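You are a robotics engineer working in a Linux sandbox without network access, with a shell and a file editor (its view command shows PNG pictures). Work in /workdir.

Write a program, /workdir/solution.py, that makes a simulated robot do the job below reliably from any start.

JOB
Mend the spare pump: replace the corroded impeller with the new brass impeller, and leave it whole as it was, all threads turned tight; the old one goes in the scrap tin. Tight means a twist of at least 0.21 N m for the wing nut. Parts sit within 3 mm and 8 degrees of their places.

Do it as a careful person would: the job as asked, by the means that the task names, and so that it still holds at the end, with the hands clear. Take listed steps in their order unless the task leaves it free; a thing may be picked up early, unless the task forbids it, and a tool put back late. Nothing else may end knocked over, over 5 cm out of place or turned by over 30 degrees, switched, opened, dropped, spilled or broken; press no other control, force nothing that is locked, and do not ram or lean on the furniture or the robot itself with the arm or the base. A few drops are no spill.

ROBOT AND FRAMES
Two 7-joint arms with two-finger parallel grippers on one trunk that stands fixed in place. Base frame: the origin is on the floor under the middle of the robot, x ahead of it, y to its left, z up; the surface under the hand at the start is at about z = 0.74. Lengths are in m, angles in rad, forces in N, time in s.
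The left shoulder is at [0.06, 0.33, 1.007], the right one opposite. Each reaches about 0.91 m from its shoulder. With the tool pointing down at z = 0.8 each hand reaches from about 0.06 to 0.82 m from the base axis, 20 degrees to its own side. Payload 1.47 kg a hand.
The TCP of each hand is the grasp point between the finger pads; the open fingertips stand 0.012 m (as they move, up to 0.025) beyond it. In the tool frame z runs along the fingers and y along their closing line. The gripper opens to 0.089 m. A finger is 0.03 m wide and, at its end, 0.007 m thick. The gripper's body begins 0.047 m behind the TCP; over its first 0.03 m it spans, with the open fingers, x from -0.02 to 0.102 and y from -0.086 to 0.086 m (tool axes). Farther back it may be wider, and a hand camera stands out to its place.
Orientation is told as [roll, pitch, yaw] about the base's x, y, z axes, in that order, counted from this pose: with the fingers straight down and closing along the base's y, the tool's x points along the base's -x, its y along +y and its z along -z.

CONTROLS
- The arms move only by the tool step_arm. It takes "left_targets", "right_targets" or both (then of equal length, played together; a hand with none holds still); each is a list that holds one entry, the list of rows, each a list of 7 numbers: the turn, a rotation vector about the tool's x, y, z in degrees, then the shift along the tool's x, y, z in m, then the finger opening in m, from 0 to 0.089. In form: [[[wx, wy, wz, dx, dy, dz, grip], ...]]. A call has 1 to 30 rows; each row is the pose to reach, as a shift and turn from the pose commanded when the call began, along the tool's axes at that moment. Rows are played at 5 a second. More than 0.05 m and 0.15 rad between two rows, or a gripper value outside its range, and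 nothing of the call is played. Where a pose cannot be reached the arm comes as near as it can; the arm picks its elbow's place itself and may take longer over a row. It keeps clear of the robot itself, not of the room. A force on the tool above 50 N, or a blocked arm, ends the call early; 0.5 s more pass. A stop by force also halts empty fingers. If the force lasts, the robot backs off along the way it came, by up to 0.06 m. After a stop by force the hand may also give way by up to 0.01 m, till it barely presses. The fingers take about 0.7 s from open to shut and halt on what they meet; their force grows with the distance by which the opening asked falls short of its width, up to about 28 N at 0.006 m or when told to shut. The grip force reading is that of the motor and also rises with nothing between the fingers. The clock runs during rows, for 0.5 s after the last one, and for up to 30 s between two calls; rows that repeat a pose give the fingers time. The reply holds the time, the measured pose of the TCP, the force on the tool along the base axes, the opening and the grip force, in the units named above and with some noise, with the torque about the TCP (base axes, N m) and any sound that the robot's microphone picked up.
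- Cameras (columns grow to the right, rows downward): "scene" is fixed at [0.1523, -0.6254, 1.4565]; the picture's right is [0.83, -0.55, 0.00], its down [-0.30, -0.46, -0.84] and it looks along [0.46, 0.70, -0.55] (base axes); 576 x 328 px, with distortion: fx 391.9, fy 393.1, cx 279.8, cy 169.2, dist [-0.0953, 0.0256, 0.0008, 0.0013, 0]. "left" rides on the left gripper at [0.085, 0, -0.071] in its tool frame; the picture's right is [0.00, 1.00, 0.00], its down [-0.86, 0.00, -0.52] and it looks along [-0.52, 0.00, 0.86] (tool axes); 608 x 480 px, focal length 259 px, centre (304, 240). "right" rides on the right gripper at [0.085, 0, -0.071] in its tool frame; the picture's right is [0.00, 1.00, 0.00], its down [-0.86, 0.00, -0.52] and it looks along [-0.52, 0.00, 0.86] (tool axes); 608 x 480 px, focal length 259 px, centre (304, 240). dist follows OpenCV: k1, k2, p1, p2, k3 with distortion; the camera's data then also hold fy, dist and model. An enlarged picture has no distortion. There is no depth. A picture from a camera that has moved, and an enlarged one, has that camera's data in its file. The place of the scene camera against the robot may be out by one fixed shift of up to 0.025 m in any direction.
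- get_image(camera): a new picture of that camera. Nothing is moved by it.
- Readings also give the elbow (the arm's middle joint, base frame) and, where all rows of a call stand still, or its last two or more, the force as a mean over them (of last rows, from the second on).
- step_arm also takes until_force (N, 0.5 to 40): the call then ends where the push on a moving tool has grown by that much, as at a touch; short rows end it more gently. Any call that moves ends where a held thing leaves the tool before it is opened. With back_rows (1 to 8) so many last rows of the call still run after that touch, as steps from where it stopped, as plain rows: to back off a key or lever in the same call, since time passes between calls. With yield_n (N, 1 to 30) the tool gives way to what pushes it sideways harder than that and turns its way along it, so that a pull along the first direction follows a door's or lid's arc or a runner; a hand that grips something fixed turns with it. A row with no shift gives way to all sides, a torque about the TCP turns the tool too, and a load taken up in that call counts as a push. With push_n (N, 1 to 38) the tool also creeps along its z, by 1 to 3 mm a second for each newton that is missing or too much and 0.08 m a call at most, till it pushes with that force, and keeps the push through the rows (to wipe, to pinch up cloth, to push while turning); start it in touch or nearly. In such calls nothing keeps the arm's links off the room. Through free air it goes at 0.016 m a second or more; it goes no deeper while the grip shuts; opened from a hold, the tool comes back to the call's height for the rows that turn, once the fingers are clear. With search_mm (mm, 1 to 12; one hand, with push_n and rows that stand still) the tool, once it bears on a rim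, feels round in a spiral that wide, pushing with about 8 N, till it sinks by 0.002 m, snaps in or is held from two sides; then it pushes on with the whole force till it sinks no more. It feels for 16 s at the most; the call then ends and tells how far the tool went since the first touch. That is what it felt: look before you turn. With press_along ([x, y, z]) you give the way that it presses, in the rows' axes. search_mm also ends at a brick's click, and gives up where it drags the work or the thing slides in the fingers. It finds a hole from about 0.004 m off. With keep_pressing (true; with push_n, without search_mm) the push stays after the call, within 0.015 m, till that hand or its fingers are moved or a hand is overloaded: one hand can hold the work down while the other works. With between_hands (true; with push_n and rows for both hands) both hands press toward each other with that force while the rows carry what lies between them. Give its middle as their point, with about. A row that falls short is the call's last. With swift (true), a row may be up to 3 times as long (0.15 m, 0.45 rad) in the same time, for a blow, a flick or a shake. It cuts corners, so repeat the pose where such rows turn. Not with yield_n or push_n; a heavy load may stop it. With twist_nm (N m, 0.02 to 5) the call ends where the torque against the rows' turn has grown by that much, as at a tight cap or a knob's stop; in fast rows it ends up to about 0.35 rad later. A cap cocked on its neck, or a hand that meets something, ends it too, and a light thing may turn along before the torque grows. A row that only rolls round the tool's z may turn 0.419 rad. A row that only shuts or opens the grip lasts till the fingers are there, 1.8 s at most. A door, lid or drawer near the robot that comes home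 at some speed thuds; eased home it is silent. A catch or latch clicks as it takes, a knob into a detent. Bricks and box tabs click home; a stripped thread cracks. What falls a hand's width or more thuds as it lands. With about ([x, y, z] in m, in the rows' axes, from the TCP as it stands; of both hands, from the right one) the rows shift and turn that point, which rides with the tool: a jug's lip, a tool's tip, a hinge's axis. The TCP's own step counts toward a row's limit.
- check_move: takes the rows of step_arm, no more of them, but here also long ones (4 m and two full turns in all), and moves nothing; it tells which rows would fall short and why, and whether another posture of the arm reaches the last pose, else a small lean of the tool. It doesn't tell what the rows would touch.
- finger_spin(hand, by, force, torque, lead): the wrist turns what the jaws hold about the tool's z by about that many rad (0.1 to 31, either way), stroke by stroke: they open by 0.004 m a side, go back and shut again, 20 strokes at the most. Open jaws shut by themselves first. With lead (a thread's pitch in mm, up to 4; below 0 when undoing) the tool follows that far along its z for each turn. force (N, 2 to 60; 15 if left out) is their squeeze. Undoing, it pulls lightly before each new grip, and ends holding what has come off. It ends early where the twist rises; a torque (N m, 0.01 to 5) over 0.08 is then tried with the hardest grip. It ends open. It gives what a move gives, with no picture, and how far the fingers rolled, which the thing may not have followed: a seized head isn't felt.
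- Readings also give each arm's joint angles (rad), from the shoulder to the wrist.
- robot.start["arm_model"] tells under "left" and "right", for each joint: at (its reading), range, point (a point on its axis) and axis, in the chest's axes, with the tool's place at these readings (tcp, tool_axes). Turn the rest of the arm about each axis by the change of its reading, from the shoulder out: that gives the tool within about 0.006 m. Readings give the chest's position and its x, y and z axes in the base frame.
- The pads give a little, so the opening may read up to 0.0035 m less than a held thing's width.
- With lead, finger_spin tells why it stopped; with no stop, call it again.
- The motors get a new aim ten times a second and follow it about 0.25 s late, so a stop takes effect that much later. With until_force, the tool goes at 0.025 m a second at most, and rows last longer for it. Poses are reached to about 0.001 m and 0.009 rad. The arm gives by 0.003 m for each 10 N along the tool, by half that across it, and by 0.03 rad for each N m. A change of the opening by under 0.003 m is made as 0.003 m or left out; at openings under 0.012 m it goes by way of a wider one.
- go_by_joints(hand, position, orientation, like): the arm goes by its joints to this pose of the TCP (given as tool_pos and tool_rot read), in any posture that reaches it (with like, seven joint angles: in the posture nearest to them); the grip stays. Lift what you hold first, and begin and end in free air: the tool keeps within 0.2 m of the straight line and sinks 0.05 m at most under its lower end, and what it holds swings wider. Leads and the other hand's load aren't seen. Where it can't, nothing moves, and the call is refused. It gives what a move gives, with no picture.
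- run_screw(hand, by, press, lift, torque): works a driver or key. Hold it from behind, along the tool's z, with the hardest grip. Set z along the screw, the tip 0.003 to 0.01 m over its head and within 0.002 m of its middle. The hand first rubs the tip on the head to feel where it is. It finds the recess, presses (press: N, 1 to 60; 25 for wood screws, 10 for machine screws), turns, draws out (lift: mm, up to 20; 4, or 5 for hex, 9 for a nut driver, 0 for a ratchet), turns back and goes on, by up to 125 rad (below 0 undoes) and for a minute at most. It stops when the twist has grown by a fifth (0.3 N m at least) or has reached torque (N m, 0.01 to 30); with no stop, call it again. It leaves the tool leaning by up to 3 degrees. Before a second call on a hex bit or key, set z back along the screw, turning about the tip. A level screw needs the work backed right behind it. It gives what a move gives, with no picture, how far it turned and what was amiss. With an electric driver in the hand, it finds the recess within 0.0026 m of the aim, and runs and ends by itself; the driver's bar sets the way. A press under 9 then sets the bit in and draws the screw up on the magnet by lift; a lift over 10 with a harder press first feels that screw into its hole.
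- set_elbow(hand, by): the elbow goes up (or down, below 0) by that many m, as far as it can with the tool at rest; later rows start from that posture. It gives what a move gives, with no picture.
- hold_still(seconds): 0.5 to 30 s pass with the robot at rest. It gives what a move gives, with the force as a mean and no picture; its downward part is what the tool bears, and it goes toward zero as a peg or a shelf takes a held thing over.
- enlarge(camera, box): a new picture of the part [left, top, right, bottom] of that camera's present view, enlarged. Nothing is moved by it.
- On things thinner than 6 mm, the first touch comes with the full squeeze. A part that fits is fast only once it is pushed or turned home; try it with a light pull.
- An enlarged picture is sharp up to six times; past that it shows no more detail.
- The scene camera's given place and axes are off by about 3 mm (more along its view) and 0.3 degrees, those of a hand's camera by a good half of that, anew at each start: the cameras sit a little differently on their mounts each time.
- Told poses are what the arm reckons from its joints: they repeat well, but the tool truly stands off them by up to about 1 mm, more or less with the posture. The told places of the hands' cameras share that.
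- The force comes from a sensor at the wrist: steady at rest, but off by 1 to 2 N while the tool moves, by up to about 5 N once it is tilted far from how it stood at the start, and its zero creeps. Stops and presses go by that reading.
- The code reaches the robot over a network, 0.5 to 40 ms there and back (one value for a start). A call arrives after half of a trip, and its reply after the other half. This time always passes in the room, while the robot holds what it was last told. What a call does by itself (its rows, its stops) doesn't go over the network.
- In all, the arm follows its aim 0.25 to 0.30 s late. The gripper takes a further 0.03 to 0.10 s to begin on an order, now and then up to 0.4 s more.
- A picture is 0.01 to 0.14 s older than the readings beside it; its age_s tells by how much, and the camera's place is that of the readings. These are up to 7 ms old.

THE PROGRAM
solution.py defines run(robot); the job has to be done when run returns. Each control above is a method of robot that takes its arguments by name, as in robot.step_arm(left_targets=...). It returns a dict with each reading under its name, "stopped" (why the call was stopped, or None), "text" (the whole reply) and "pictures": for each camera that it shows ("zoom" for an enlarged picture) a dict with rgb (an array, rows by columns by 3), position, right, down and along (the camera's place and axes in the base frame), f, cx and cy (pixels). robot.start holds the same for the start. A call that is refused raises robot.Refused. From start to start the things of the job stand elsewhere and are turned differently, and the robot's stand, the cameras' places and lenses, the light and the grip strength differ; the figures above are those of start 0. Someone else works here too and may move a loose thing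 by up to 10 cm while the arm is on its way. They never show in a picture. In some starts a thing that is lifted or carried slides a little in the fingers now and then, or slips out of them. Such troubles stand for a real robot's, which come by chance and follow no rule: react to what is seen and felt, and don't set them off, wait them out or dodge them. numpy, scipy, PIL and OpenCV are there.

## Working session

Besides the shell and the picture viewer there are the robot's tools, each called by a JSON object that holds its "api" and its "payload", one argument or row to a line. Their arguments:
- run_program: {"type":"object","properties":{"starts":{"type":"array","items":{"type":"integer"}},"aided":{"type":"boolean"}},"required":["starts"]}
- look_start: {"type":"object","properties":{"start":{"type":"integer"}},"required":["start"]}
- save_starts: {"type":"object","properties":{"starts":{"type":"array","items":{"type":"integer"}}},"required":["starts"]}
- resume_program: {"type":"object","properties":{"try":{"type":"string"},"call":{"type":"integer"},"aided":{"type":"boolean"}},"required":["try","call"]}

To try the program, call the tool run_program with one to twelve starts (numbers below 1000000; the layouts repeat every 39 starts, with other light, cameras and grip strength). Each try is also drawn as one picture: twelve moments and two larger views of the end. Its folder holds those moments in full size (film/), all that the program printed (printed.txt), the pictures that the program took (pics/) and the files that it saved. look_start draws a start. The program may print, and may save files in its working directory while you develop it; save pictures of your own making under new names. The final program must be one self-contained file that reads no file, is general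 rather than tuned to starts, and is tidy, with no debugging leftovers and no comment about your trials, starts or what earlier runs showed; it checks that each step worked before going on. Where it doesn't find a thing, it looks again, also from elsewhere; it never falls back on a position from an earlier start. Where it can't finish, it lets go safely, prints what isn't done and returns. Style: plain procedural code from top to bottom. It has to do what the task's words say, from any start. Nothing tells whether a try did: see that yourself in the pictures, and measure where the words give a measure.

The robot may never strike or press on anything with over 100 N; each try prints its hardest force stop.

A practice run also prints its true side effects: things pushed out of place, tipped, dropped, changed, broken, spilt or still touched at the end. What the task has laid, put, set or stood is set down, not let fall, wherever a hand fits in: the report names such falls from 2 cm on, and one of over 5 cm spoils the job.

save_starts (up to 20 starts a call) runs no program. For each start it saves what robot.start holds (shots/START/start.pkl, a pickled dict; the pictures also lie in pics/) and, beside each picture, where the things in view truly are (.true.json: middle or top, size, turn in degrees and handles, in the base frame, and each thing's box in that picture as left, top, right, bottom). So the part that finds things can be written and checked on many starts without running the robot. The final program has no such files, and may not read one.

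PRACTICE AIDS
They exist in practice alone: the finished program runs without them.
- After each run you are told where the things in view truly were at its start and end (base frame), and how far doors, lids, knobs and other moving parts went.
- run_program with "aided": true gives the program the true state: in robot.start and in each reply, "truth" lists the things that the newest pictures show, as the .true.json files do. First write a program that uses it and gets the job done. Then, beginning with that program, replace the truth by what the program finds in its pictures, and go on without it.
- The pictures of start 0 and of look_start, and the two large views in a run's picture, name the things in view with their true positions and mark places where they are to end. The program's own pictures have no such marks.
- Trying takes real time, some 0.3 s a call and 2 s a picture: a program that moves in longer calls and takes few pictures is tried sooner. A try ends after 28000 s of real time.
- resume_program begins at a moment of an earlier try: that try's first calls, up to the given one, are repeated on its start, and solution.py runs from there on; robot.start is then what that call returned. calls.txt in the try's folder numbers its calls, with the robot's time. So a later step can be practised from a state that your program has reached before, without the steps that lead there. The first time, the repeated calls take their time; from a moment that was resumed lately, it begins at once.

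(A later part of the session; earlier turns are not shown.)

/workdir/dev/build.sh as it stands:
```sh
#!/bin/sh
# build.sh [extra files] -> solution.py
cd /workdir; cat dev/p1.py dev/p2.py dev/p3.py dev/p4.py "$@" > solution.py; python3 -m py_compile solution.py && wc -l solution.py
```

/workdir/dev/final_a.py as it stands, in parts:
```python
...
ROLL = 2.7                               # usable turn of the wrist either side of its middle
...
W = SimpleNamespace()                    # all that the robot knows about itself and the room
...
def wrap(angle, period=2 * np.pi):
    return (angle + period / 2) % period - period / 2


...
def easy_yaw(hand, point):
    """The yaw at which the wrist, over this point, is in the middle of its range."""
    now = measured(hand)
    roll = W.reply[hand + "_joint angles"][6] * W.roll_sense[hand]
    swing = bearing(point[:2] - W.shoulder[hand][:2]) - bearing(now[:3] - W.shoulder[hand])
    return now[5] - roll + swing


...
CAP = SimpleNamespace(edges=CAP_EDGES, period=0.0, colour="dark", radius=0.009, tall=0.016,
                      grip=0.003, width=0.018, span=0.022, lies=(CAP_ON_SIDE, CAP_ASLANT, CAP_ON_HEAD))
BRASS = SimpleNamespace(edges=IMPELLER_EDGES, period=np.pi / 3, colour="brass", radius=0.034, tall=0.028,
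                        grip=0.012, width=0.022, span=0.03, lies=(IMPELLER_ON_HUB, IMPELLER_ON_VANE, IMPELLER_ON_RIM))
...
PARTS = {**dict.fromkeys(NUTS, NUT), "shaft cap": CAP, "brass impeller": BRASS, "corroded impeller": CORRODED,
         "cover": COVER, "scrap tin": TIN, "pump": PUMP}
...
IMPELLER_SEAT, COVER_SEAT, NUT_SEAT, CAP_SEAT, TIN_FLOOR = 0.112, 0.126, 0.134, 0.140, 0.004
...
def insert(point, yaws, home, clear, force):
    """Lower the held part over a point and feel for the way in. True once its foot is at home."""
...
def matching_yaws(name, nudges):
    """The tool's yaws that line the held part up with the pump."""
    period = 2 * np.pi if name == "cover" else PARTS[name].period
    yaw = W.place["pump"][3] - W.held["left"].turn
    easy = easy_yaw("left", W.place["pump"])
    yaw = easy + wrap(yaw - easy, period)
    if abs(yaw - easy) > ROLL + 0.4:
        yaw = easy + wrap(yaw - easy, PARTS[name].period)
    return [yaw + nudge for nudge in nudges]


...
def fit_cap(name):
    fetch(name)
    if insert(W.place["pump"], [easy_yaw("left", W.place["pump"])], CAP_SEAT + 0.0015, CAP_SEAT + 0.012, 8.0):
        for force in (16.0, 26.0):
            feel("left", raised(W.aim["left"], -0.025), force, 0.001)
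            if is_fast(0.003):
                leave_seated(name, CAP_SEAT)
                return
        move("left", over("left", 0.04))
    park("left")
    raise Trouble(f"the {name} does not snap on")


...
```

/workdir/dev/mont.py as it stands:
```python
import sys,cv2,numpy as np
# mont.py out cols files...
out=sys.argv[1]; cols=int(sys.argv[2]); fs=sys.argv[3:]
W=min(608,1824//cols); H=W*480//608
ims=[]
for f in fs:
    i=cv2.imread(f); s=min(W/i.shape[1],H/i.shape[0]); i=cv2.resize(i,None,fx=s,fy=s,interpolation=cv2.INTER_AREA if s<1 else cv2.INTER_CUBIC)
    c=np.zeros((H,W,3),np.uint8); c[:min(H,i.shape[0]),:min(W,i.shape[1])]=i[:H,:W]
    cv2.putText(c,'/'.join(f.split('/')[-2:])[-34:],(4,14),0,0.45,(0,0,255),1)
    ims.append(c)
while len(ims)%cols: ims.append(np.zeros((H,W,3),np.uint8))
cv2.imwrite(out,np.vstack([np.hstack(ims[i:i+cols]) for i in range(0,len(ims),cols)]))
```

View /tmp/m.png

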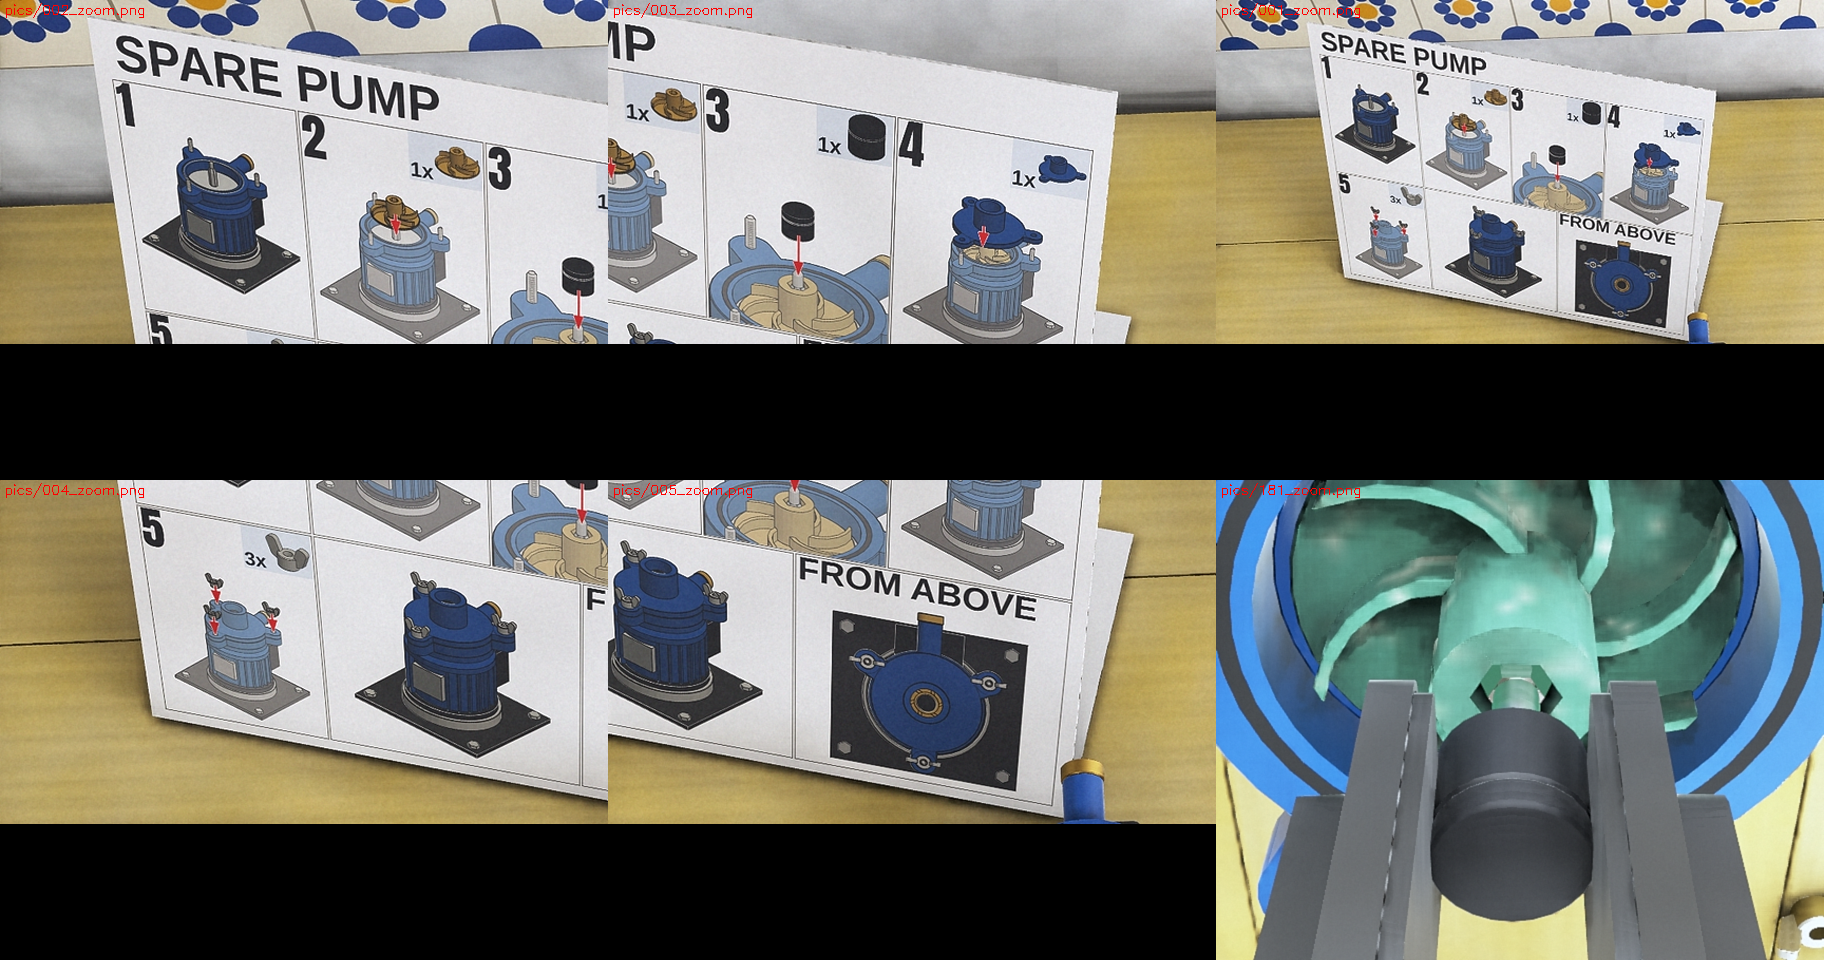

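```bash
cd /workdir && python3 - <<'EOF'
p='dev/p4.py'; s=open(p).read()
old='''    """The tool's yaws that line the held part up with the pump."""
    period = 2 * np.pi if name == "cover" else PARTS[name].period
    yaw = W.place["pump"][3] - W.held["left"].turn
    easy = easy_yaw("left", W.place["pump"])
    yaw = easy + wrap(yaw - easy, period)
    if abs(yaw - easy) > ROLL + 0.4:
        yaw = easy + wrap(yaw - easy, PARTS[name].period)
    return [yaw + nudge for nudge in nudges]
'''
new='''    """The tool's yaws that line the held part up with the pump; its own parts go back as they were."""
    part, easy = PARTS[name], easy_yaw("left", W.place["pump"])
    turn = wrap(W.place["pump"][3] - W.held["left"].turn - easy)
    if part is BRASS or abs(turn) > (ROLL if part is CAP else ROLL + 0.4):
        turn = wrap(turn, part.period or np.pi)
    return [easy + turn + nudge for nudge in nudges]
'''
assert old in s; s=s.replace(old,new)
old='''    if insert(W.place["pump"], [easy_yaw("left", W.place["pump"])], CAP_SEAT + 0.0015, CAP_SEAT + 0.012, 8.0):'''
new='''    if insert(W.place["pump"], matching_yaws(name, [0.0]), CAP_SEAT + 0.0015, CAP_SEAT + 0.012, 8.0):'''
assert old in s; s=s.replace(old,new)
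open(p,'w').write(s)
EOF
sh dev/build.sh; cp solution.py dev/final_b.py; diff dev/final_a.py solution.py
```

```text
1226 solution.py
1050,1057c1050,1055
<     """The tool's yaws that line the held part up with the pump."""
<     period = 2 * np.pi if name == "cover" else PARTS[name].period
<     yaw = W.place["pump"][3] - W.held["left"].turn
<     easy = easy_yaw("left", W.place["pump"])
<     yaw = easy + wrap(yaw - easy, period)
<     if abs(yaw - easy) > ROLL + 0.4:
<         yaw = easy + wrap(yaw - easy, PARTS[name].period)
<     return [yaw + nudge for nudge in nudges]
---
>     """The tool's yaws that line the held part up with the pump; its own parts go back as they were."""
>     part, easy = PARTS[name], easy_yaw("left", W.place["pump"])
>     turn = wrap(W.place["pump"][3] - W.held["left"].turn - easy)
>     if part is BRASS or abs(turn) > (ROLL if part is CAP else ROLL + 0.4):
>         turn = wrap(turn, part.period or np.pi)
>     return [easy + turn + nudge for nudge in nudges]
1170c1168
<     if insert(W.place["pump"], [easy_yaw("left", W.place["pump"])], CAP_SEAT + 0.0015, CAP_SEAT + 0.012, 8.0):
---
>     if insert(W.place["pump"], matching_yaws(name, [0.0]), CAP_SEAT + 0.0015, CAP_SEAT + 0.012, 8.0):
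```

{"api": "run_program", "payload": {
  "starts": [59,60,61,62,63,64,65,66,67,68,69,70]
}}

```text
start 59: the program ran to its end; ended at 965 s after 476 calls; force stops 0; side effects: none; picture: runs/032_start59/film.png
truly, at the start (base frame, m): brass impeller middle [0.485, -0.121, 0.754], turned 133.0 degrees; pump cover middle [0.618, 0.05, 0.886], turned -90.0 degrees; shaft cap middle [0.63, 0.05, 0.888], turned -90.0 degrees; wing nut middle [0.568, 0.05, 0.884], turned -90.0 degrees; wing nut middle [0.661, -0.004, 0.884], turned -90.0 degrees; wing nut middle [0.661, 0.104, 0.884], turned -90.0 degrees; scrap tin top [0.803, -0.005, 0.744], turned 100.0 degrees
truly, at the end (base frame, m): brass impeller middle [0.63, 0.05, 0.866], turned 89.0 degrees; pump cover middle [0.618, 0.051, 0.886], turned -90.0 degrees; shaft cap middle [0.63, 0.05, 0.888], turned -90.0 degrees; wing nut middle [0.568, 0.05, 0.884], turned 16.0 degrees; wing nut middle [0.661, -0.004, 0.884], turned 44.0 degrees; wing nut middle [0.661, 0.104, 0.884], turned 47.0 degrees; corroded impeller middle [0.804, -0.005, 0.758], turned -30.0 degrees; scrap tin top [0.803, -0.005, 0.744], turned 100.0 degrees
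the right hand can't get the corroded impeller to its place; trying again
The pump is mended.

start 60: the program ran to its end; ended at 950 s after 473 calls; force stops 0; side effects: none; picture: runs/032_start60/film.png
truly, at the start (base frame, m): brass impeller middle [0.489, 0.065, 0.754], turned -17.0 degrees; pump cover middle [0.618, 0.2, 0.886], turned -90.0 degrees; shaft cap middle [0.63, 0.2, 0.888], turned -90.0 degrees; wing nut middle [0.568, 0.2, 0.884], turned -90.0 degrees; wing nut middle [0.661, 0.146, 0.884], turned -90.0 degrees; wing nut middle [0.661, 0.254, 0.884], turned -90.0 degrees; scrap tin top [0.69, -0.12, 0.744], turned -114.0 degrees
truly, at the end (base frame, m): brass impeller middle [0.63, 0.2, 0.866], turned -30.0 degrees; pump cover middle [0.617, 0.199, 0.886], turned -90.0 degrees; wing nut middle [0.568, 0.2, 0.884], turned 54.0 degrees; wing nut middle [0.661, 0.146, 0.884], turned 45.0 degrees; wing nut middle [0.661, 0.254, 0.884], turned 56.0 degrees; corroded impeller middle [0.691, -0.122, 0.758], turned -89.0 degrees; scrap tin top [0.69, -0.12, 0.744], turned -114.0 degrees
the corroded impeller slipped out of the fingers; trying again
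The pump is mended.

start 61: the program ran to its end; ended at 937 s after 472 calls; force stops 0; side effects: none; picture: runs/032_start61/film.png
truly, at the start (base frame, m): brass impeller middle [0.528, -0.001, 0.754], turned -79.0 degrees; pump cover middle [0.668, 0.15, 0.886], turned -90.0 degrees; wing nut middle [0.618, 0.15, 0.884], turned -90.0 degrees; wing nut middle [0.711, 0.096, 0.884], turned -90.0 degrees; wing nut middle [0.711, 0.204, 0.884], turned -90.0 degrees; scrap tin top [0.621, -0.222, 0.744], turned -61.0 degrees
truly, at the end (base frame, m): brass impeller middle [0.68, 0.15, 0.866], turned -90.0 degrees; pump cover middle [0.668, 0.149, 0.886], turned -90.0 degrees; shaft cap middle [0.68, 0.15, 0.888], turned -91.0 degrees; wing nut middle [0.618, 0.15, 0.884], turned 55.0 degrees; wing nut middle [0.711, 0.096, 0.884], turned 53.0 degrees; wing nut middle [0.711, 0.204, 0.884], turned 42.0 degrees; corroded impeller middle [0.624, -0.22, 0.758], turned -89.0 degrees; scrap tin top [0.621, -0.222, 0.744], turned -61.0 degrees
the cover has slid in the fingers; trying again
The pump is mended.

start 62: the program ran to its end; ended at 989 s after 499 calls; force stops 0; side effects: none; picture: runs/032_start62/film.png
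truly, at the start (base frame, m): brass impeller middle [0.752, 0.165, 0.754], turned -130.0 degrees; pump cover middle [0.618, 0.15, 0.886], turned -90.0 degrees; wing nut middle [0.568, 0.15, 0.884], turned -90.0 degrees; wing nut middle [0.661, 0.096, 0.884], turned -90.0 degrees; wing nut middle [0.661, 0.204, 0.884], turned -90.0 degrees; scrap tin top [0.588, -0.063, 0.744], turned 128.0 degrees; scrap tin middle [0.588, -0.063, 0.757], turned 128.0 degrees
truly, at the end (base frame, m): pump cover middle [0.617, 0.149, 0.886], turned -90.0 degrees; shaft cap middle [0.63, 0.15, 0.888], turned -90.0 degrees; wing nut middle [0.661, 0.096, 0.884], turned 54.0 degrees; wing nut middle [0.661, 0.204, 0.884], turned 65.0 degrees; corroded impeller middle [0.59, -0.059, 0.758], turned -137.0 degrees; scrap tin top [0.588, -0.063, 0.744], turned 128.0 degrees
the first wing nut does not take the thread; trying again
The pump is mended.

start 63: the program ran to its end; ended at 895 s after 434 calls; force stops 0; side effects: none; picture: runs/032_start63/film.png
truly, at the start (base frame, m): brass impeller middle [0.447, -0.095, 0.754], turned 12.0 degrees; pump cover middle [0.618, 0.15, 0.886], turned -90.0 degrees; shaft cap middle [0.63, 0.15, 0.888], turned -90.0 degrees; wing nut middle [0.568, 0.15, 0.884], turned -90.0 degrees; wing nut middle [0.661, 0.096, 0.884], turned -90.0 degrees; wing nut middle [0.661, 0.204, 0.884], turned -90.0 degrees; scrap tin top [0.592, -0.107, 0.744], turned -63.0 degrees; scrap tin middle [0.592, -0.107, 0.757], turned -63.0 degrees
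truly, at the end (base frame, m): brass impeller middle [0.63, 0.15, 0.866], turned 29.0 degrees; pump cover middle [0.617, 0.15, 0.886], turned -90.0 degrees; shaft cap middle [0.63, 0.15, 0.888], turned -91.0 degrees; wing nut middle [0.568, 0.15, 0.884], turned 33.0 degrees; wing nut middle [0.661, 0.096, 0.884], turned 35.0 degrees; wing nut middle [0.661, 0.204, 0.884], turned 40.0 degrees; corroded impeller middle [0.592, -0.103, 0.758], turned -90.0 degrees; scrap tin top [0.592, -0.107, 0.744], turned -63.0 degrees
The pump is mended.

start 64: the program ran to its end; ended at 908 s after 446 calls; force stops 0; side effects: none; picture: runs/032_start64/film.png
truly, at the start (base frame, m): brass impeller middle [0.43, 0.128, 0.754], turned -119.0 degrees; pump cover middle [0.618, 0.2, 0.886], turned -90.0 degrees; shaft cap middle [0.63, 0.2, 0.888], turned -90.0 degrees; wing nut middle [0.568, 0.2, 0.884], turned -90.0 degrees; wing nut middle [0.661, 0.146, 0.884], turned -90.0 degrees; wing nut middle [0.661, 0.254, 0.884], turned -90.0 degrees; scrap tin top [0.484, -0.036, 0.744], turned 161.0 degrees; scrap tin middle [0.484, -0.036, 0.757], turned 161.0 degrees
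truly, at the end (base frame, m): brass impeller middle [0.63, 0.2, 0.866], turned -149.0 degrees; pump cover middle [0.618, 0.2, 0.886], turned -89.0 degrees; wing nut middle [0.568, 0.2, 0.884], turned -134.0 degrees; wing nut middle [0.661, 0.254, 0.884], turned 51.0 degrees; corroded impeller middle [0.481, -0.034, 0.758], turned -91.0 degrees; scrap tin top [0.484, -0.036, 0.744], turned 161.0 degrees
the second wing nut slipped out of the fingers; trying again
The pump is mended.

start 65: the program ran to its end; ended at 981 s after 475 calls; force stops 0; side effects: none; picture: runs/032_start65/film.png
truly, at the start (base frame, m): brass impeller middle [0.711, -0.046, 0.754], turned 32.0 degrees; pump cover middle [0.618, 0.1, 0.886], turned -90.0 degrees; wing nut middle [0.568, 0.1, 0.884], turned -90.0 degrees; wing nut middle [0.661, 0.046, 0.884], turned -90.0 degrees; wing nut middle [0.661, 0.154, 0.884], turned -90.0 degrees; scrap tin top [0.627, -0.209, 0.744], turned 174.0 degrees; scrap tin middle [0.627, -0.209, 0.757], turned 174.0 degrees
truly, at the end (base frame, m): pump cover middle [0.619, 0.1, 0.886], turned -90.0 degrees; shaft cap middle [0.63, 0.1, 0.888], turned -91.0 degrees; wing nut middle [0.568, 0.1, 0.884], turned 33.0 degrees; wing nut middle [0.661, 0.046, 0.884], turned 32.0 degrees; wing nut middle [0.661, 0.154, 0.884], turned 36.0 degrees; corroded impeller middle [0.628, -0.209, 0.758], turned -92.0 degrees; scrap tin top [0.627, -0.209, 0.744], turned 174.0 degrees
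The pump is mended.

start 66: the program ran to its end; ended at 377 s after 166 calls; force stops 0; side effects: pump cover is still touched; picture: runs/032_start66/film.png
truly, at the start (base frame, m): brass impeller middle [0.463, 0.058, 0.754], turned 123.0 degrees; pump cover middle [0.618, 0.25, 0.886], turned -90.0 degrees; shaft cap middle [0.63, 0.25, 0.888], turned -90.0 degrees; wing nut middle [0.568, 0.25, 0.884], turned -90.0 degrees; wing nut middle [0.661, 0.196, 0.884], turned -90.0 degrees; wing nut middle [0.661, 0.304, 0.884], turned -90.0 degrees; scrap tin top [0.665, 0.011, 0.744], turned -65.0 degrees
truly, at the end (base frame, m): brass impeller middle [0.463, 0.058, 0.754], turned 123.0 degrees; pump cover middle [0.618, 0.25, 0.931], turned -90.0 degrees; shaft cap middle [0.63, 0.25, 0.888], turned -90.0 degrees; wing nut middle [0.336, 0.374, 0.75], turned 71.0 degrees; wing nut middle [0.362, 0.312, 0.75], turned 67.0 degrees; wing nut middle [0.505, 0.377, 0.75], turned 75.0 degrees; corroded impeller middle [0.63, 0.25, 0.866], turned -90.0 degrees; scrap tin top [0.665, 0.011, 0.744], turned -65.0 degrees; scrap tin middle [0.665, 0.011, 0.757], turned -65.0 degrees; spare pump leaflet middle [0.907, 0.576, 0.873], turned -92.0 degrees
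the third wing nut slipped out of the fingers; trying again
the left hand can't get the cover to its place; trying again
the left hand can't get the cover to its place; trying again
the left hand can't get the cover to its place; trying again
the left hand can't get the cover to its place; trying again
the left hand can't get the cover to its place; trying again
the left hand can't get the cover to its place; trying again
the left hand can't get the cover to its place; trying again
the left hand can't get the cover to its place; trying again
the left hand can't get the cover to its place; trying again
the left hand can't get the cover to its place; giving up
Not done, as the left hand can't get the cover to its place: take off the cover; take off the shaft cap; put the corroded impeller in the tin; fit the brass impeller; fit the shaft cap; fit the cover; tighten the first wing nut; tighten the second wing nut; tighten the third wing nut
The left hand is not clear: the left hand can't get the cover to its place

start 67: the program ran to its end; ended at 852 s after 423 calls; force stops 0; side effects: none; picture: runs/032_start67/film.png
truly, at the start (base frame, m): brass impeller middle [0.482, 0.089, 0.754], turned -59.0 degrees; pump cover middle [0.618, 0.15, 0.886], turned -90.0 degrees; shaft cap middle [0.63, 0.15, 0.888], turned -90.0 degrees; wing nut middle [0.568, 0.15, 0.884], turned -90.0 degrees; wing nut middle [0.661, 0.096, 0.884], turned -90.0 degrees; wing nut middle [0.661, 0.204, 0.884], turned -90.0 degrees; scrap tin top [0.631, -0.096, 0.744], turned -155.0 degrees
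truly, at the end (base frame, m): brass impeller middle [0.63, 0.149, 0.866], turned -29.0 degrees; pump cover middle [0.619, 0.15, 0.886], turned -90.0 degrees; shaft cap middle [0.63, 0.15, 0.888], turned -90.0 degrees; wing nut middle [0.568, 0.15, 0.884], turned 48.0 degrees; wing nut middle [0.661, 0.096, 0.884], turned 40.0 degrees; wing nut middle [0.661, 0.204, 0.884], turned 55.0 degrees; corroded impeller middle [0.632, -0.094, 0.758], turned -90.0 degrees; scrap tin top [0.631, -0.096, 0.744], turned -155.0 degrees
The pump is mended.

start 68: the program ran to its end; ended at 1029 s after 491 calls; force stops 0; side effects: none; picture: runs/032_start68/film.png
truly, at the start (base frame, m): brass impeller middle [0.641, -0.085, 0.754], turned 76.0 degrees; pump cover middle [0.618, 0.1, 0.886], turned -90.0 degrees; shaft cap middle [0.63, 0.1, 0.888], turned -90.0 degrees; wing nut middle [0.568, 0.1, 0.884], turned -90.0 degrees; wing nut middle [0.661, 0.046, 0.884], turned -90.0 degrees; wing nut middle [0.661, 0.154, 0.884], turned -90.0 degrees; scrap tin top [0.424, 0.063, 0.744], turned -132.0 degrees; scrap tin middle [0.424, 0.063, 0.757], turned -132.0 degrees
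truly, at the end (base frame, m): brass impeller middle [0.63, 0.1, 0.866], turned 90.0 degrees; pump cover middle [0.619, 0.1, 0.886], turned -89.0 degrees; wing nut middle [0.568, 0.1, 0.884], turned 19.0 degrees; wing nut middle [0.661, 0.046, 0.884], turned 23.0 degrees; wing nut middle [0.661, 0.154, 0.884], turned 24.0 degrees; corroded impeller middle [0.426, 0.059, 0.758], turned -106.0 degrees; scrap tin top [0.424, 0.063, 0.744], turned -132.0 degrees
the first wing nut slipped out of the fingers; trying again
The pump is mended.

start 69: the program ran to its end; ended at 2617 s after 1224 calls; force stops 0; side effects: none; picture: runs/032_start69/film.png
truly, at the start (base frame, m): brass impeller middle [0.442, 0.051, 0.754], turned 109.0 degrees; pump cover middle [0.618, 0.2, 0.886], turned -90.0 degrees; shaft cap middle [0.63, 0.2, 0.888], turned -90.0 degrees; wing nut middle [0.568, 0.2, 0.884], turned -90.0 degrees; wing nut middle [0.661, 0.146, 0.884], turned -90.0 degrees; wing nut middle [0.661, 0.254, 0.884], turned -90.0 degrees; scrap tin top [0.595, -0.076, 0.744], turned 175.0 degrees; scrap tin middle [0.595, -0.076, 0.757], turned 175.0 degrees
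truly, at the end (base frame, m): pump cover middle [0.617, 0.201, 0.886], turned -90.0 degrees; wing nut middle [0.568, 0.2, 0.884], turned -110.0 degrees; wing nut middle [0.661, 0.146, 0.884], turned 37.0 degrees; wing nut middle [0.661, 0.254, 0.884], turned 38.0 degrees; corroded impeller middle [0.594, -0.075, 0.758], turned -90.0 degrees; scrap tin top [0.595, -0.076, 0.744], turned 175.0 degrees
the second wing nut slipped out of the fingers; trying again
the shaft cap slipped out of the fingers; trying again
the brass impeller has slid in the fingers; trying again
the first wing nut jammed before it was down; trying again
the first wing nut jammed before it was down; trying again
the first wing nut jammed before it was down; trying again
the first wing nut jammed before it was down; trying again
the first wing nut jammed before it was down; trying again
the first wing nut is no longer where it was seen; trying again
the first wing nut is no longer where it was seen; trying again
the first wing nut jammed before it was down; trying again
the first wing nut slipped out of the fingers; trying again
The pump is mended.

start 70: the program ran to its end; ended at 979 s after 484 calls; force stops 0; side effects: none; picture: runs/032_start70/film.png
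truly, at the start (base frame, m): brass impeller middle [0.711, -0.075, 0.754], turned -98.0 degrees; pump cover middle [0.668, 0.1, 0.886], turned -90.0 degrees; wing nut middle [0.618, 0.1, 0.884], turned -90.0 degrees; wing nut middle [0.711, 0.046, 0.884], turned -90.0 degrees; wing nut middle [0.711, 0.154, 0.884], turned -90.0 degrees; scrap tin top [0.64, -0.279, 0.744], turned -99.0 degrees
truly, at the end (base frame, m): pump cover middle [0.669, 0.1, 0.886], turned -90.0 degrees; shaft cap middle [0.68, 0.1, 0.888], turned -88.0 degrees; wing nut middle [0.618, 0.1, 0.884], turned 52.0 degrees; wing nut middle [0.711, 0.046, 0.884], turned 33.0 degrees; wing nut middle [0.711, 0.154, 0.884], turned 37.0 degrees; corroded impeller middle [0.639, -0.279, 0.758], turned -91.0 degrees; scrap tin top [0.64, -0.279, 0.744], turned -99.0 degrees; scrap tin middle [0.64, -0.279, 0.757], turned -99.0 degrees
The pump is mended.
```

```bash
cd /workdir; ls runs/032_start66/pics | grep png | tr '\n' ' '; echo; ls runs/032_start69/pics | grep png | tr '\n' ' '; python3 dev/mont.py /tmp/m.png 2 runs/032_start62/film/11_*.png runs/032_start64/film/11_*.png runs/032_start66/film/11_*.png runs/032_start69/film/11_*.png
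```

```text
000_left.png 000_right.png 000_scene.png 005_left.png 006_zoom.png 007_zoom.png 008_zoom.png 009_zoom.png 010_zoom.png 013_zoom.png 017_zoom.png 025_left.png 026_left.png 029_zoom.png 034_zoom.png 086_left.png 088_zoom.png 092_zoom.png 137_left.png 139_zoom.png 143_zoom.png 180_left.png 181_zoom.png 182_zoom.png 183_zoom.png 184_zoom.png 185_zoom.png 186_zoom.png 187_zoom.png 188_zoom.png 189_zoom.png 190_zoom.png 193_zoom.png 195_left.png 197_zoom.png 200_zoom.png 
000_left.png 000_right.png 000_scene.png 005_left.png 006_zoom.png 007_zoom.png 008_zoom.png 009_zoom.png 010_zoom.png 011_zoom.png 014_zoom.png 018_zoom.png 026_left.png 027_left.png 030_zoom.png 034_zoom.png 086_left.png 088_zoom.png 092_zoom.png 1009_left.png 1011_zoom.png 1015_zoom.png 1018_zoom.png 1021_zoom.png 1034_left.png 1036_zoom.png 1039_zoom.png 1079_zoom.png 1084_zoom.png 1090_left.png 1091_zoom.png 1092_zoom.png 1093_zoom.png 1094_zoom.png 1095_zoom.png 1096_zoom.png 1097_zoom.png 1098_zoom.png 1099_zoom.png 1100_zoom.png 1101_zoom.png 1102_zoom.png 1104_zoom.png 1106_left.png 1126_left.png 1127_zoom.png 1130_zoom.png 1133_zoom.png 1137_zoom.png 1189_zoom.png 1193_zoom.png 1243_zoom.png 1247_zoom.png 129_left.png 130_zoom.png 131_zoom.png 132_zoom.png 133_zoom.png 134_zoom.png 135_zoom.png 136_zoom.png 137_zoom.png 139_zoom.png 140_zoom.png 141_zoom.png 143_zoom.png 145_zoom.png 147_left.png 166_right.png 167_zoom.png 169_zoom.png 172_left.png 190_right.png 191_zoom.png 192_zoom.png 193_zoom.png 194_zoom.png 197_zoom.png 200_left.png 202_zoom.png 205_zoom.png 249_left.png 251_zoom.png 254_zoom.png 266_left.png 268_zoom.png 271_zoom.png 278_left.png 279_zoom.png 280_zoom.png 281_zoom.png 282_zoom.png 283_zoom.png 284_zoom.png 286_zoom.png 289_left.png 291_zoom.png 294_zoom.png 300_zoom.png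 309_zoom.png 311_zoom.png 313_left.png 315_zoom.png 319_zoom.png 325_zoom.png 334_left.png 336_zoom.png 339_zoom.png 345_zoom.png 358_zoom.png 361_zoom.png 380_zoom.png 384_zoom.png 390_zoom.png 401_zoom.png 404_zoom.png 464_left.png 466_zoom.png 469_zoom.png 508_zoom.png 511_zoom.png 565_left.png 567_zoom.png 571_zoom.png 611_zoom.png 614_zoom.png 671_left.png 673_zoom.png 676_zoom.png 717_zoom.png 720_zoom.png 777_left.png 779_zoom.png 782_zoom.png 822_zoom.png 826_zoom.png 883_left.png 885_zoom.png 888_zoom.png 930_zoom.png 933_zoom.png 936_zoom.png 938_left.png 939_zoom.png 940_zoom.png 941_zoom.png 942_zoom.png 943_zoom.png 944_zoom.png 945_zoom.png 946_zoom.png 947_zoom.png 948_zoom.png 949_zoom.png 950_zoom.png 953_zoom.png 956_zoom.png 
```

View /tmp/m.png

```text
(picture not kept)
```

```bash
cd /workdir && cat dev/trace.py; cat dev/tr.sh; cat dev/vt.py; cat dev/ed.py
```

```text
# ======== dev tracing (not part of the final program)
import traceback as _tb, functools as _ft
LIMIT = 2200
_T = SimpleNamespace(f=open('trace.txt', 'w', buffering=1), n=0, pics=0, truth=None, depth=0)
def _log(*a): print(' ' * _T.depth, *a, file=_T.f)
def _fmt(v):
    if isinstance(v, np.ndarray): return '[' + ' '.join('%.4f' % x for x in v.ravel()[:8]) + ']'
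    if isinstance(v, float): return '%.4f' % v
    if isinstance(v, (list, tuple)): return '(' + ','.join(_fmt(x) for x in v[:6]) + ')'
    if isinstance(v, SimpleNamespace) and hasattr(v, 'score'): return _shape(v.shape) + _fmt(v.place) + '%.2f' % v.score
    if isinstance(v, (dict, SimpleNamespace)): return '.'
    return str(v)
class _Robot:
    def __init__(s, r): s.r = r; s.start = r.start; s.Refused = r.Refused
    def __getattr__(s, name):
        def call(**kw):
            _T.n += 1
            try: r = getattr(s.r, name)(**kw)
            except s.r.Refused as e:
                _log('#%d REFUSED' % _T.n, name, str(e)[:300]); raise
            if r.get('time', 0) > LIMIT: raise RuntimeError('time limit')
            if name == 'step_arm':
                h = 'left' if 'left_targets' in kw else 'right'
                old = W.reply; W.reply = r; m = measured(h); W.reply = old
                snd = [l for l in r['text'].splitlines() if l.startswith('heard')]
                _log('#%d t%.0f %s n%d' % (_T.n, r['time'], h[0], len(kw[h + '_targets'][0])), {k: v for k, v in kw.items() if 'targets' not in k} or '',
                     'p %.4f %.4f %.4f l %.3f %.3f y %.3f' % tuple(m), 'F %.1f %.1f %.1f' % tuple(r[h + '_force']), 'Mz %.2f' % r[h + '_moment'][2],
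                     'w %.4f q %.1f %.1f %.2f' % (r[h + '_grip_width'], *[r[h + '_joint angles'][k] for k in (0, 2, 6)]), (r['stopped'] or '').replace('stopped in row','STOP').replace(' (%s hand)' % h,'').replace('the force on the tool changed by as','touch')[:60].split(' much')[0], *snd, *[l[:150] for l in r['text'].splitlines() if 'out of reach' in l])
            else:
                _T.pics += 1; _T.truth = r.get('truth'); _log('#%d' % _T.n, name, kw)
            return r
        return call
def _shape(s): return next(k for k, v in globals().items() if v is s)
def _near(place, part):
    key = {'NUT': 'wing', 'CAP': 'cap', 'BRA': 'brass', 'COR': 'corroded', 'COV': 'cover', 'TIN': 'tin', 'PUM': 'zzz', 'IMP': 'impeller'}[_shape(part)[:3]]
    c = [t for t in _T.truth or [] if key in t['name'] and 'centre' in t]
    if not c: return ''
    t = min(c, key=lambda t: apart(t['centre'], place))
    return 'TRUE %s foot %.3f yaw %.0f tilt %.0f' % (t['centre'], t['foot_top_z'][0], t['yaw'], t['tilt'])
def _wrap(name):
    f = globals()[name]
    @_ft.wraps(f)
    def g(*a, **k):
        if name != 'fit': _log('>', name, *[_fmt(x) for x in a if not callable(x)], *['%s=%s' % (x, _fmt(y)) for x, y in k.items()])
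        _T.depth += 1
        try: r = f(*a, **k)
        except Exception as e:
            _log('!', name, type(e).__name__, e); raise
        finally: _T.depth -= 1
        if name == 'fit': _log('fit', _shape(a[1]), _fmt(r.place), 'score %.2f' % r.score, _near(r.place, a[1]))
        elif r is not None: _log('<', name, _fmt(r))
        return r
    globals()[name] = g
for _n in ('fit find search choose_berth probe grasp lift take set_down park carrier fetch unscrew is_fast tighten screw_on insert '
           'leave_seated survey take_off scrap fit_impeller fit_cap fit_cover check_hold start_thread unfold recover rescue rescue_plan stands_free back_on_stud').split():
    if _n in globals(): _wrap(_n)
_insert, _set_down = insert, set_down
def _held(hand):
    if W.held[hand] and 'truth' in W.robot.start:
        m = measured(hand); look(hand, m[:3], PARTS[W.held[hand].name].radius + 0.01)
        _log('HELD', W.held[hand].name, _fmt(m), 'turn %.3f' % W.held[hand].turn, _near(m, PARTS[W.held[hand].name]))
_travel = travel
def travel(hand, pose, grip=None, exact=False):
    _travel(hand, pose, grip, exact)
    if W.held[hand] and pose[2] < W.table + CRUISE - 0.005: _held(hand)
_run = run
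def run(robot):
    try: _run(_Robot(robot))
    except Exception:
        _log(_tb.format_exc()); print(_tb.format_exc().splitlines()[-1])
    _log('END shift', _fmt(W.camera_shift['left']), 'table %.4f' % W.table)
#!/bin/sh
# tr.sh run from to : condensed trace
grep -v 'enlarge\|get_image' /workdir/runs/$1/trace.txt | awk '!/ fit / || /score 0.(2[4-9]|[3-9])/' | sed 's/^ *//' | cut -c1-${4:-170} | sed -n "/$2/,\$p" | head -${3:-60}
import pickle,sys,numpy as np,cv2,glob
def ortho(p,c,z,half,res):
    g=np.arange(-half,half,res)+res/2; X,Y=np.meshgrid(c[0]+g,c[1]-g)
    P=np.stack([X,Y,X*0+z],-1)-p['position']; a=P@p['along']
    return cv2.remap(p['rgb'],(p['cx']+p['f']*(P@p['right'])/a).astype('f'),(p['cy']+p['f']*(P@p['down'])/a).astype('f'),cv2.INTER_CUBIC)
def grid(im,half,step):
    im=im.copy(); n=im.shape[0]
    for k in np.arange(-np.floor(half/step),np.floor(half/step)+1):
        u=int(round(n/2+k*step/half*n/2))
        if 0<=u<n: im[:,u]=im[:,u]*0.6+np.array([255,0,255])*0.4; im[u]=im[u]*0.6+np.array([255,0,255])*0.4
    return im
def sheet(ims,cols,out='/tmp/m.png'):
    ims=list(ims)
    while len(ims)%cols: ims.append(ims[0]*0)
    cv2.imwrite(out,np.vstack([np.hstack(ims[i:i+cols]) for i in range(0,len(ims),cols)])[...,::-1])
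def load(f):
    import json
    j=json.load(open(f.replace('.png','.json'))); p={k:np.array(j[k]) if isinstance(j[k],list) else j[k] for k in j}
    p['rgb']=cv2.imread(f)[...,::-1].copy(); return p
def picmap(run):
    import re
    ns=[int(m[1]) for m in re.finditer(r'#(\d+) (?:enlarge|get_image)',open('/workdir/runs/%s/trace.txt'%run).read())]
    fs=sorted((f for f in glob.glob('/workdir/runs/%s/pics/*.png'%run) if '/000_' not in f),key=lambda f:int(f.split('/')[-1].split('_')[0]))
    return dict(zip(ns,fs))
def sub(path, old, new, count=1):
    s=open(path).read(); assert s.count(old)==count, (path, old[:60], s.count(old))
    open(path,'w').write(s.replace(old,new))
def cut(path, a, b, new):
    s=open(path).read(); i=s.index(a); j=s.index(b,i) if b else len(s)
    open(path,'w').write(s[:i]+new+s[j:])
p1,p2,p3,p4=['/workdir/dev/p%d.py'%k for k in (1,2,3,4)]
```

```bash
cd /workdir && sed -i 's/^LIMIT = .*/LIMIT = 1250/' dev/trace.py && sh dev/build.sh dev/trace.py; P=runs/032_start66/pics; Q=runs/032_start69/pics; python3 dev/mont.py /tmp/m.png 3 $P/025_left.png $P/026_left.png $P/195_left.png $Q/401_zoom.png $Q/404_zoom.png $Q/466_zoom.png $Q/469_zoom.png $Q/567_zoom.png $Q/571_zoom.png
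```

```text
1299 solution.py
```

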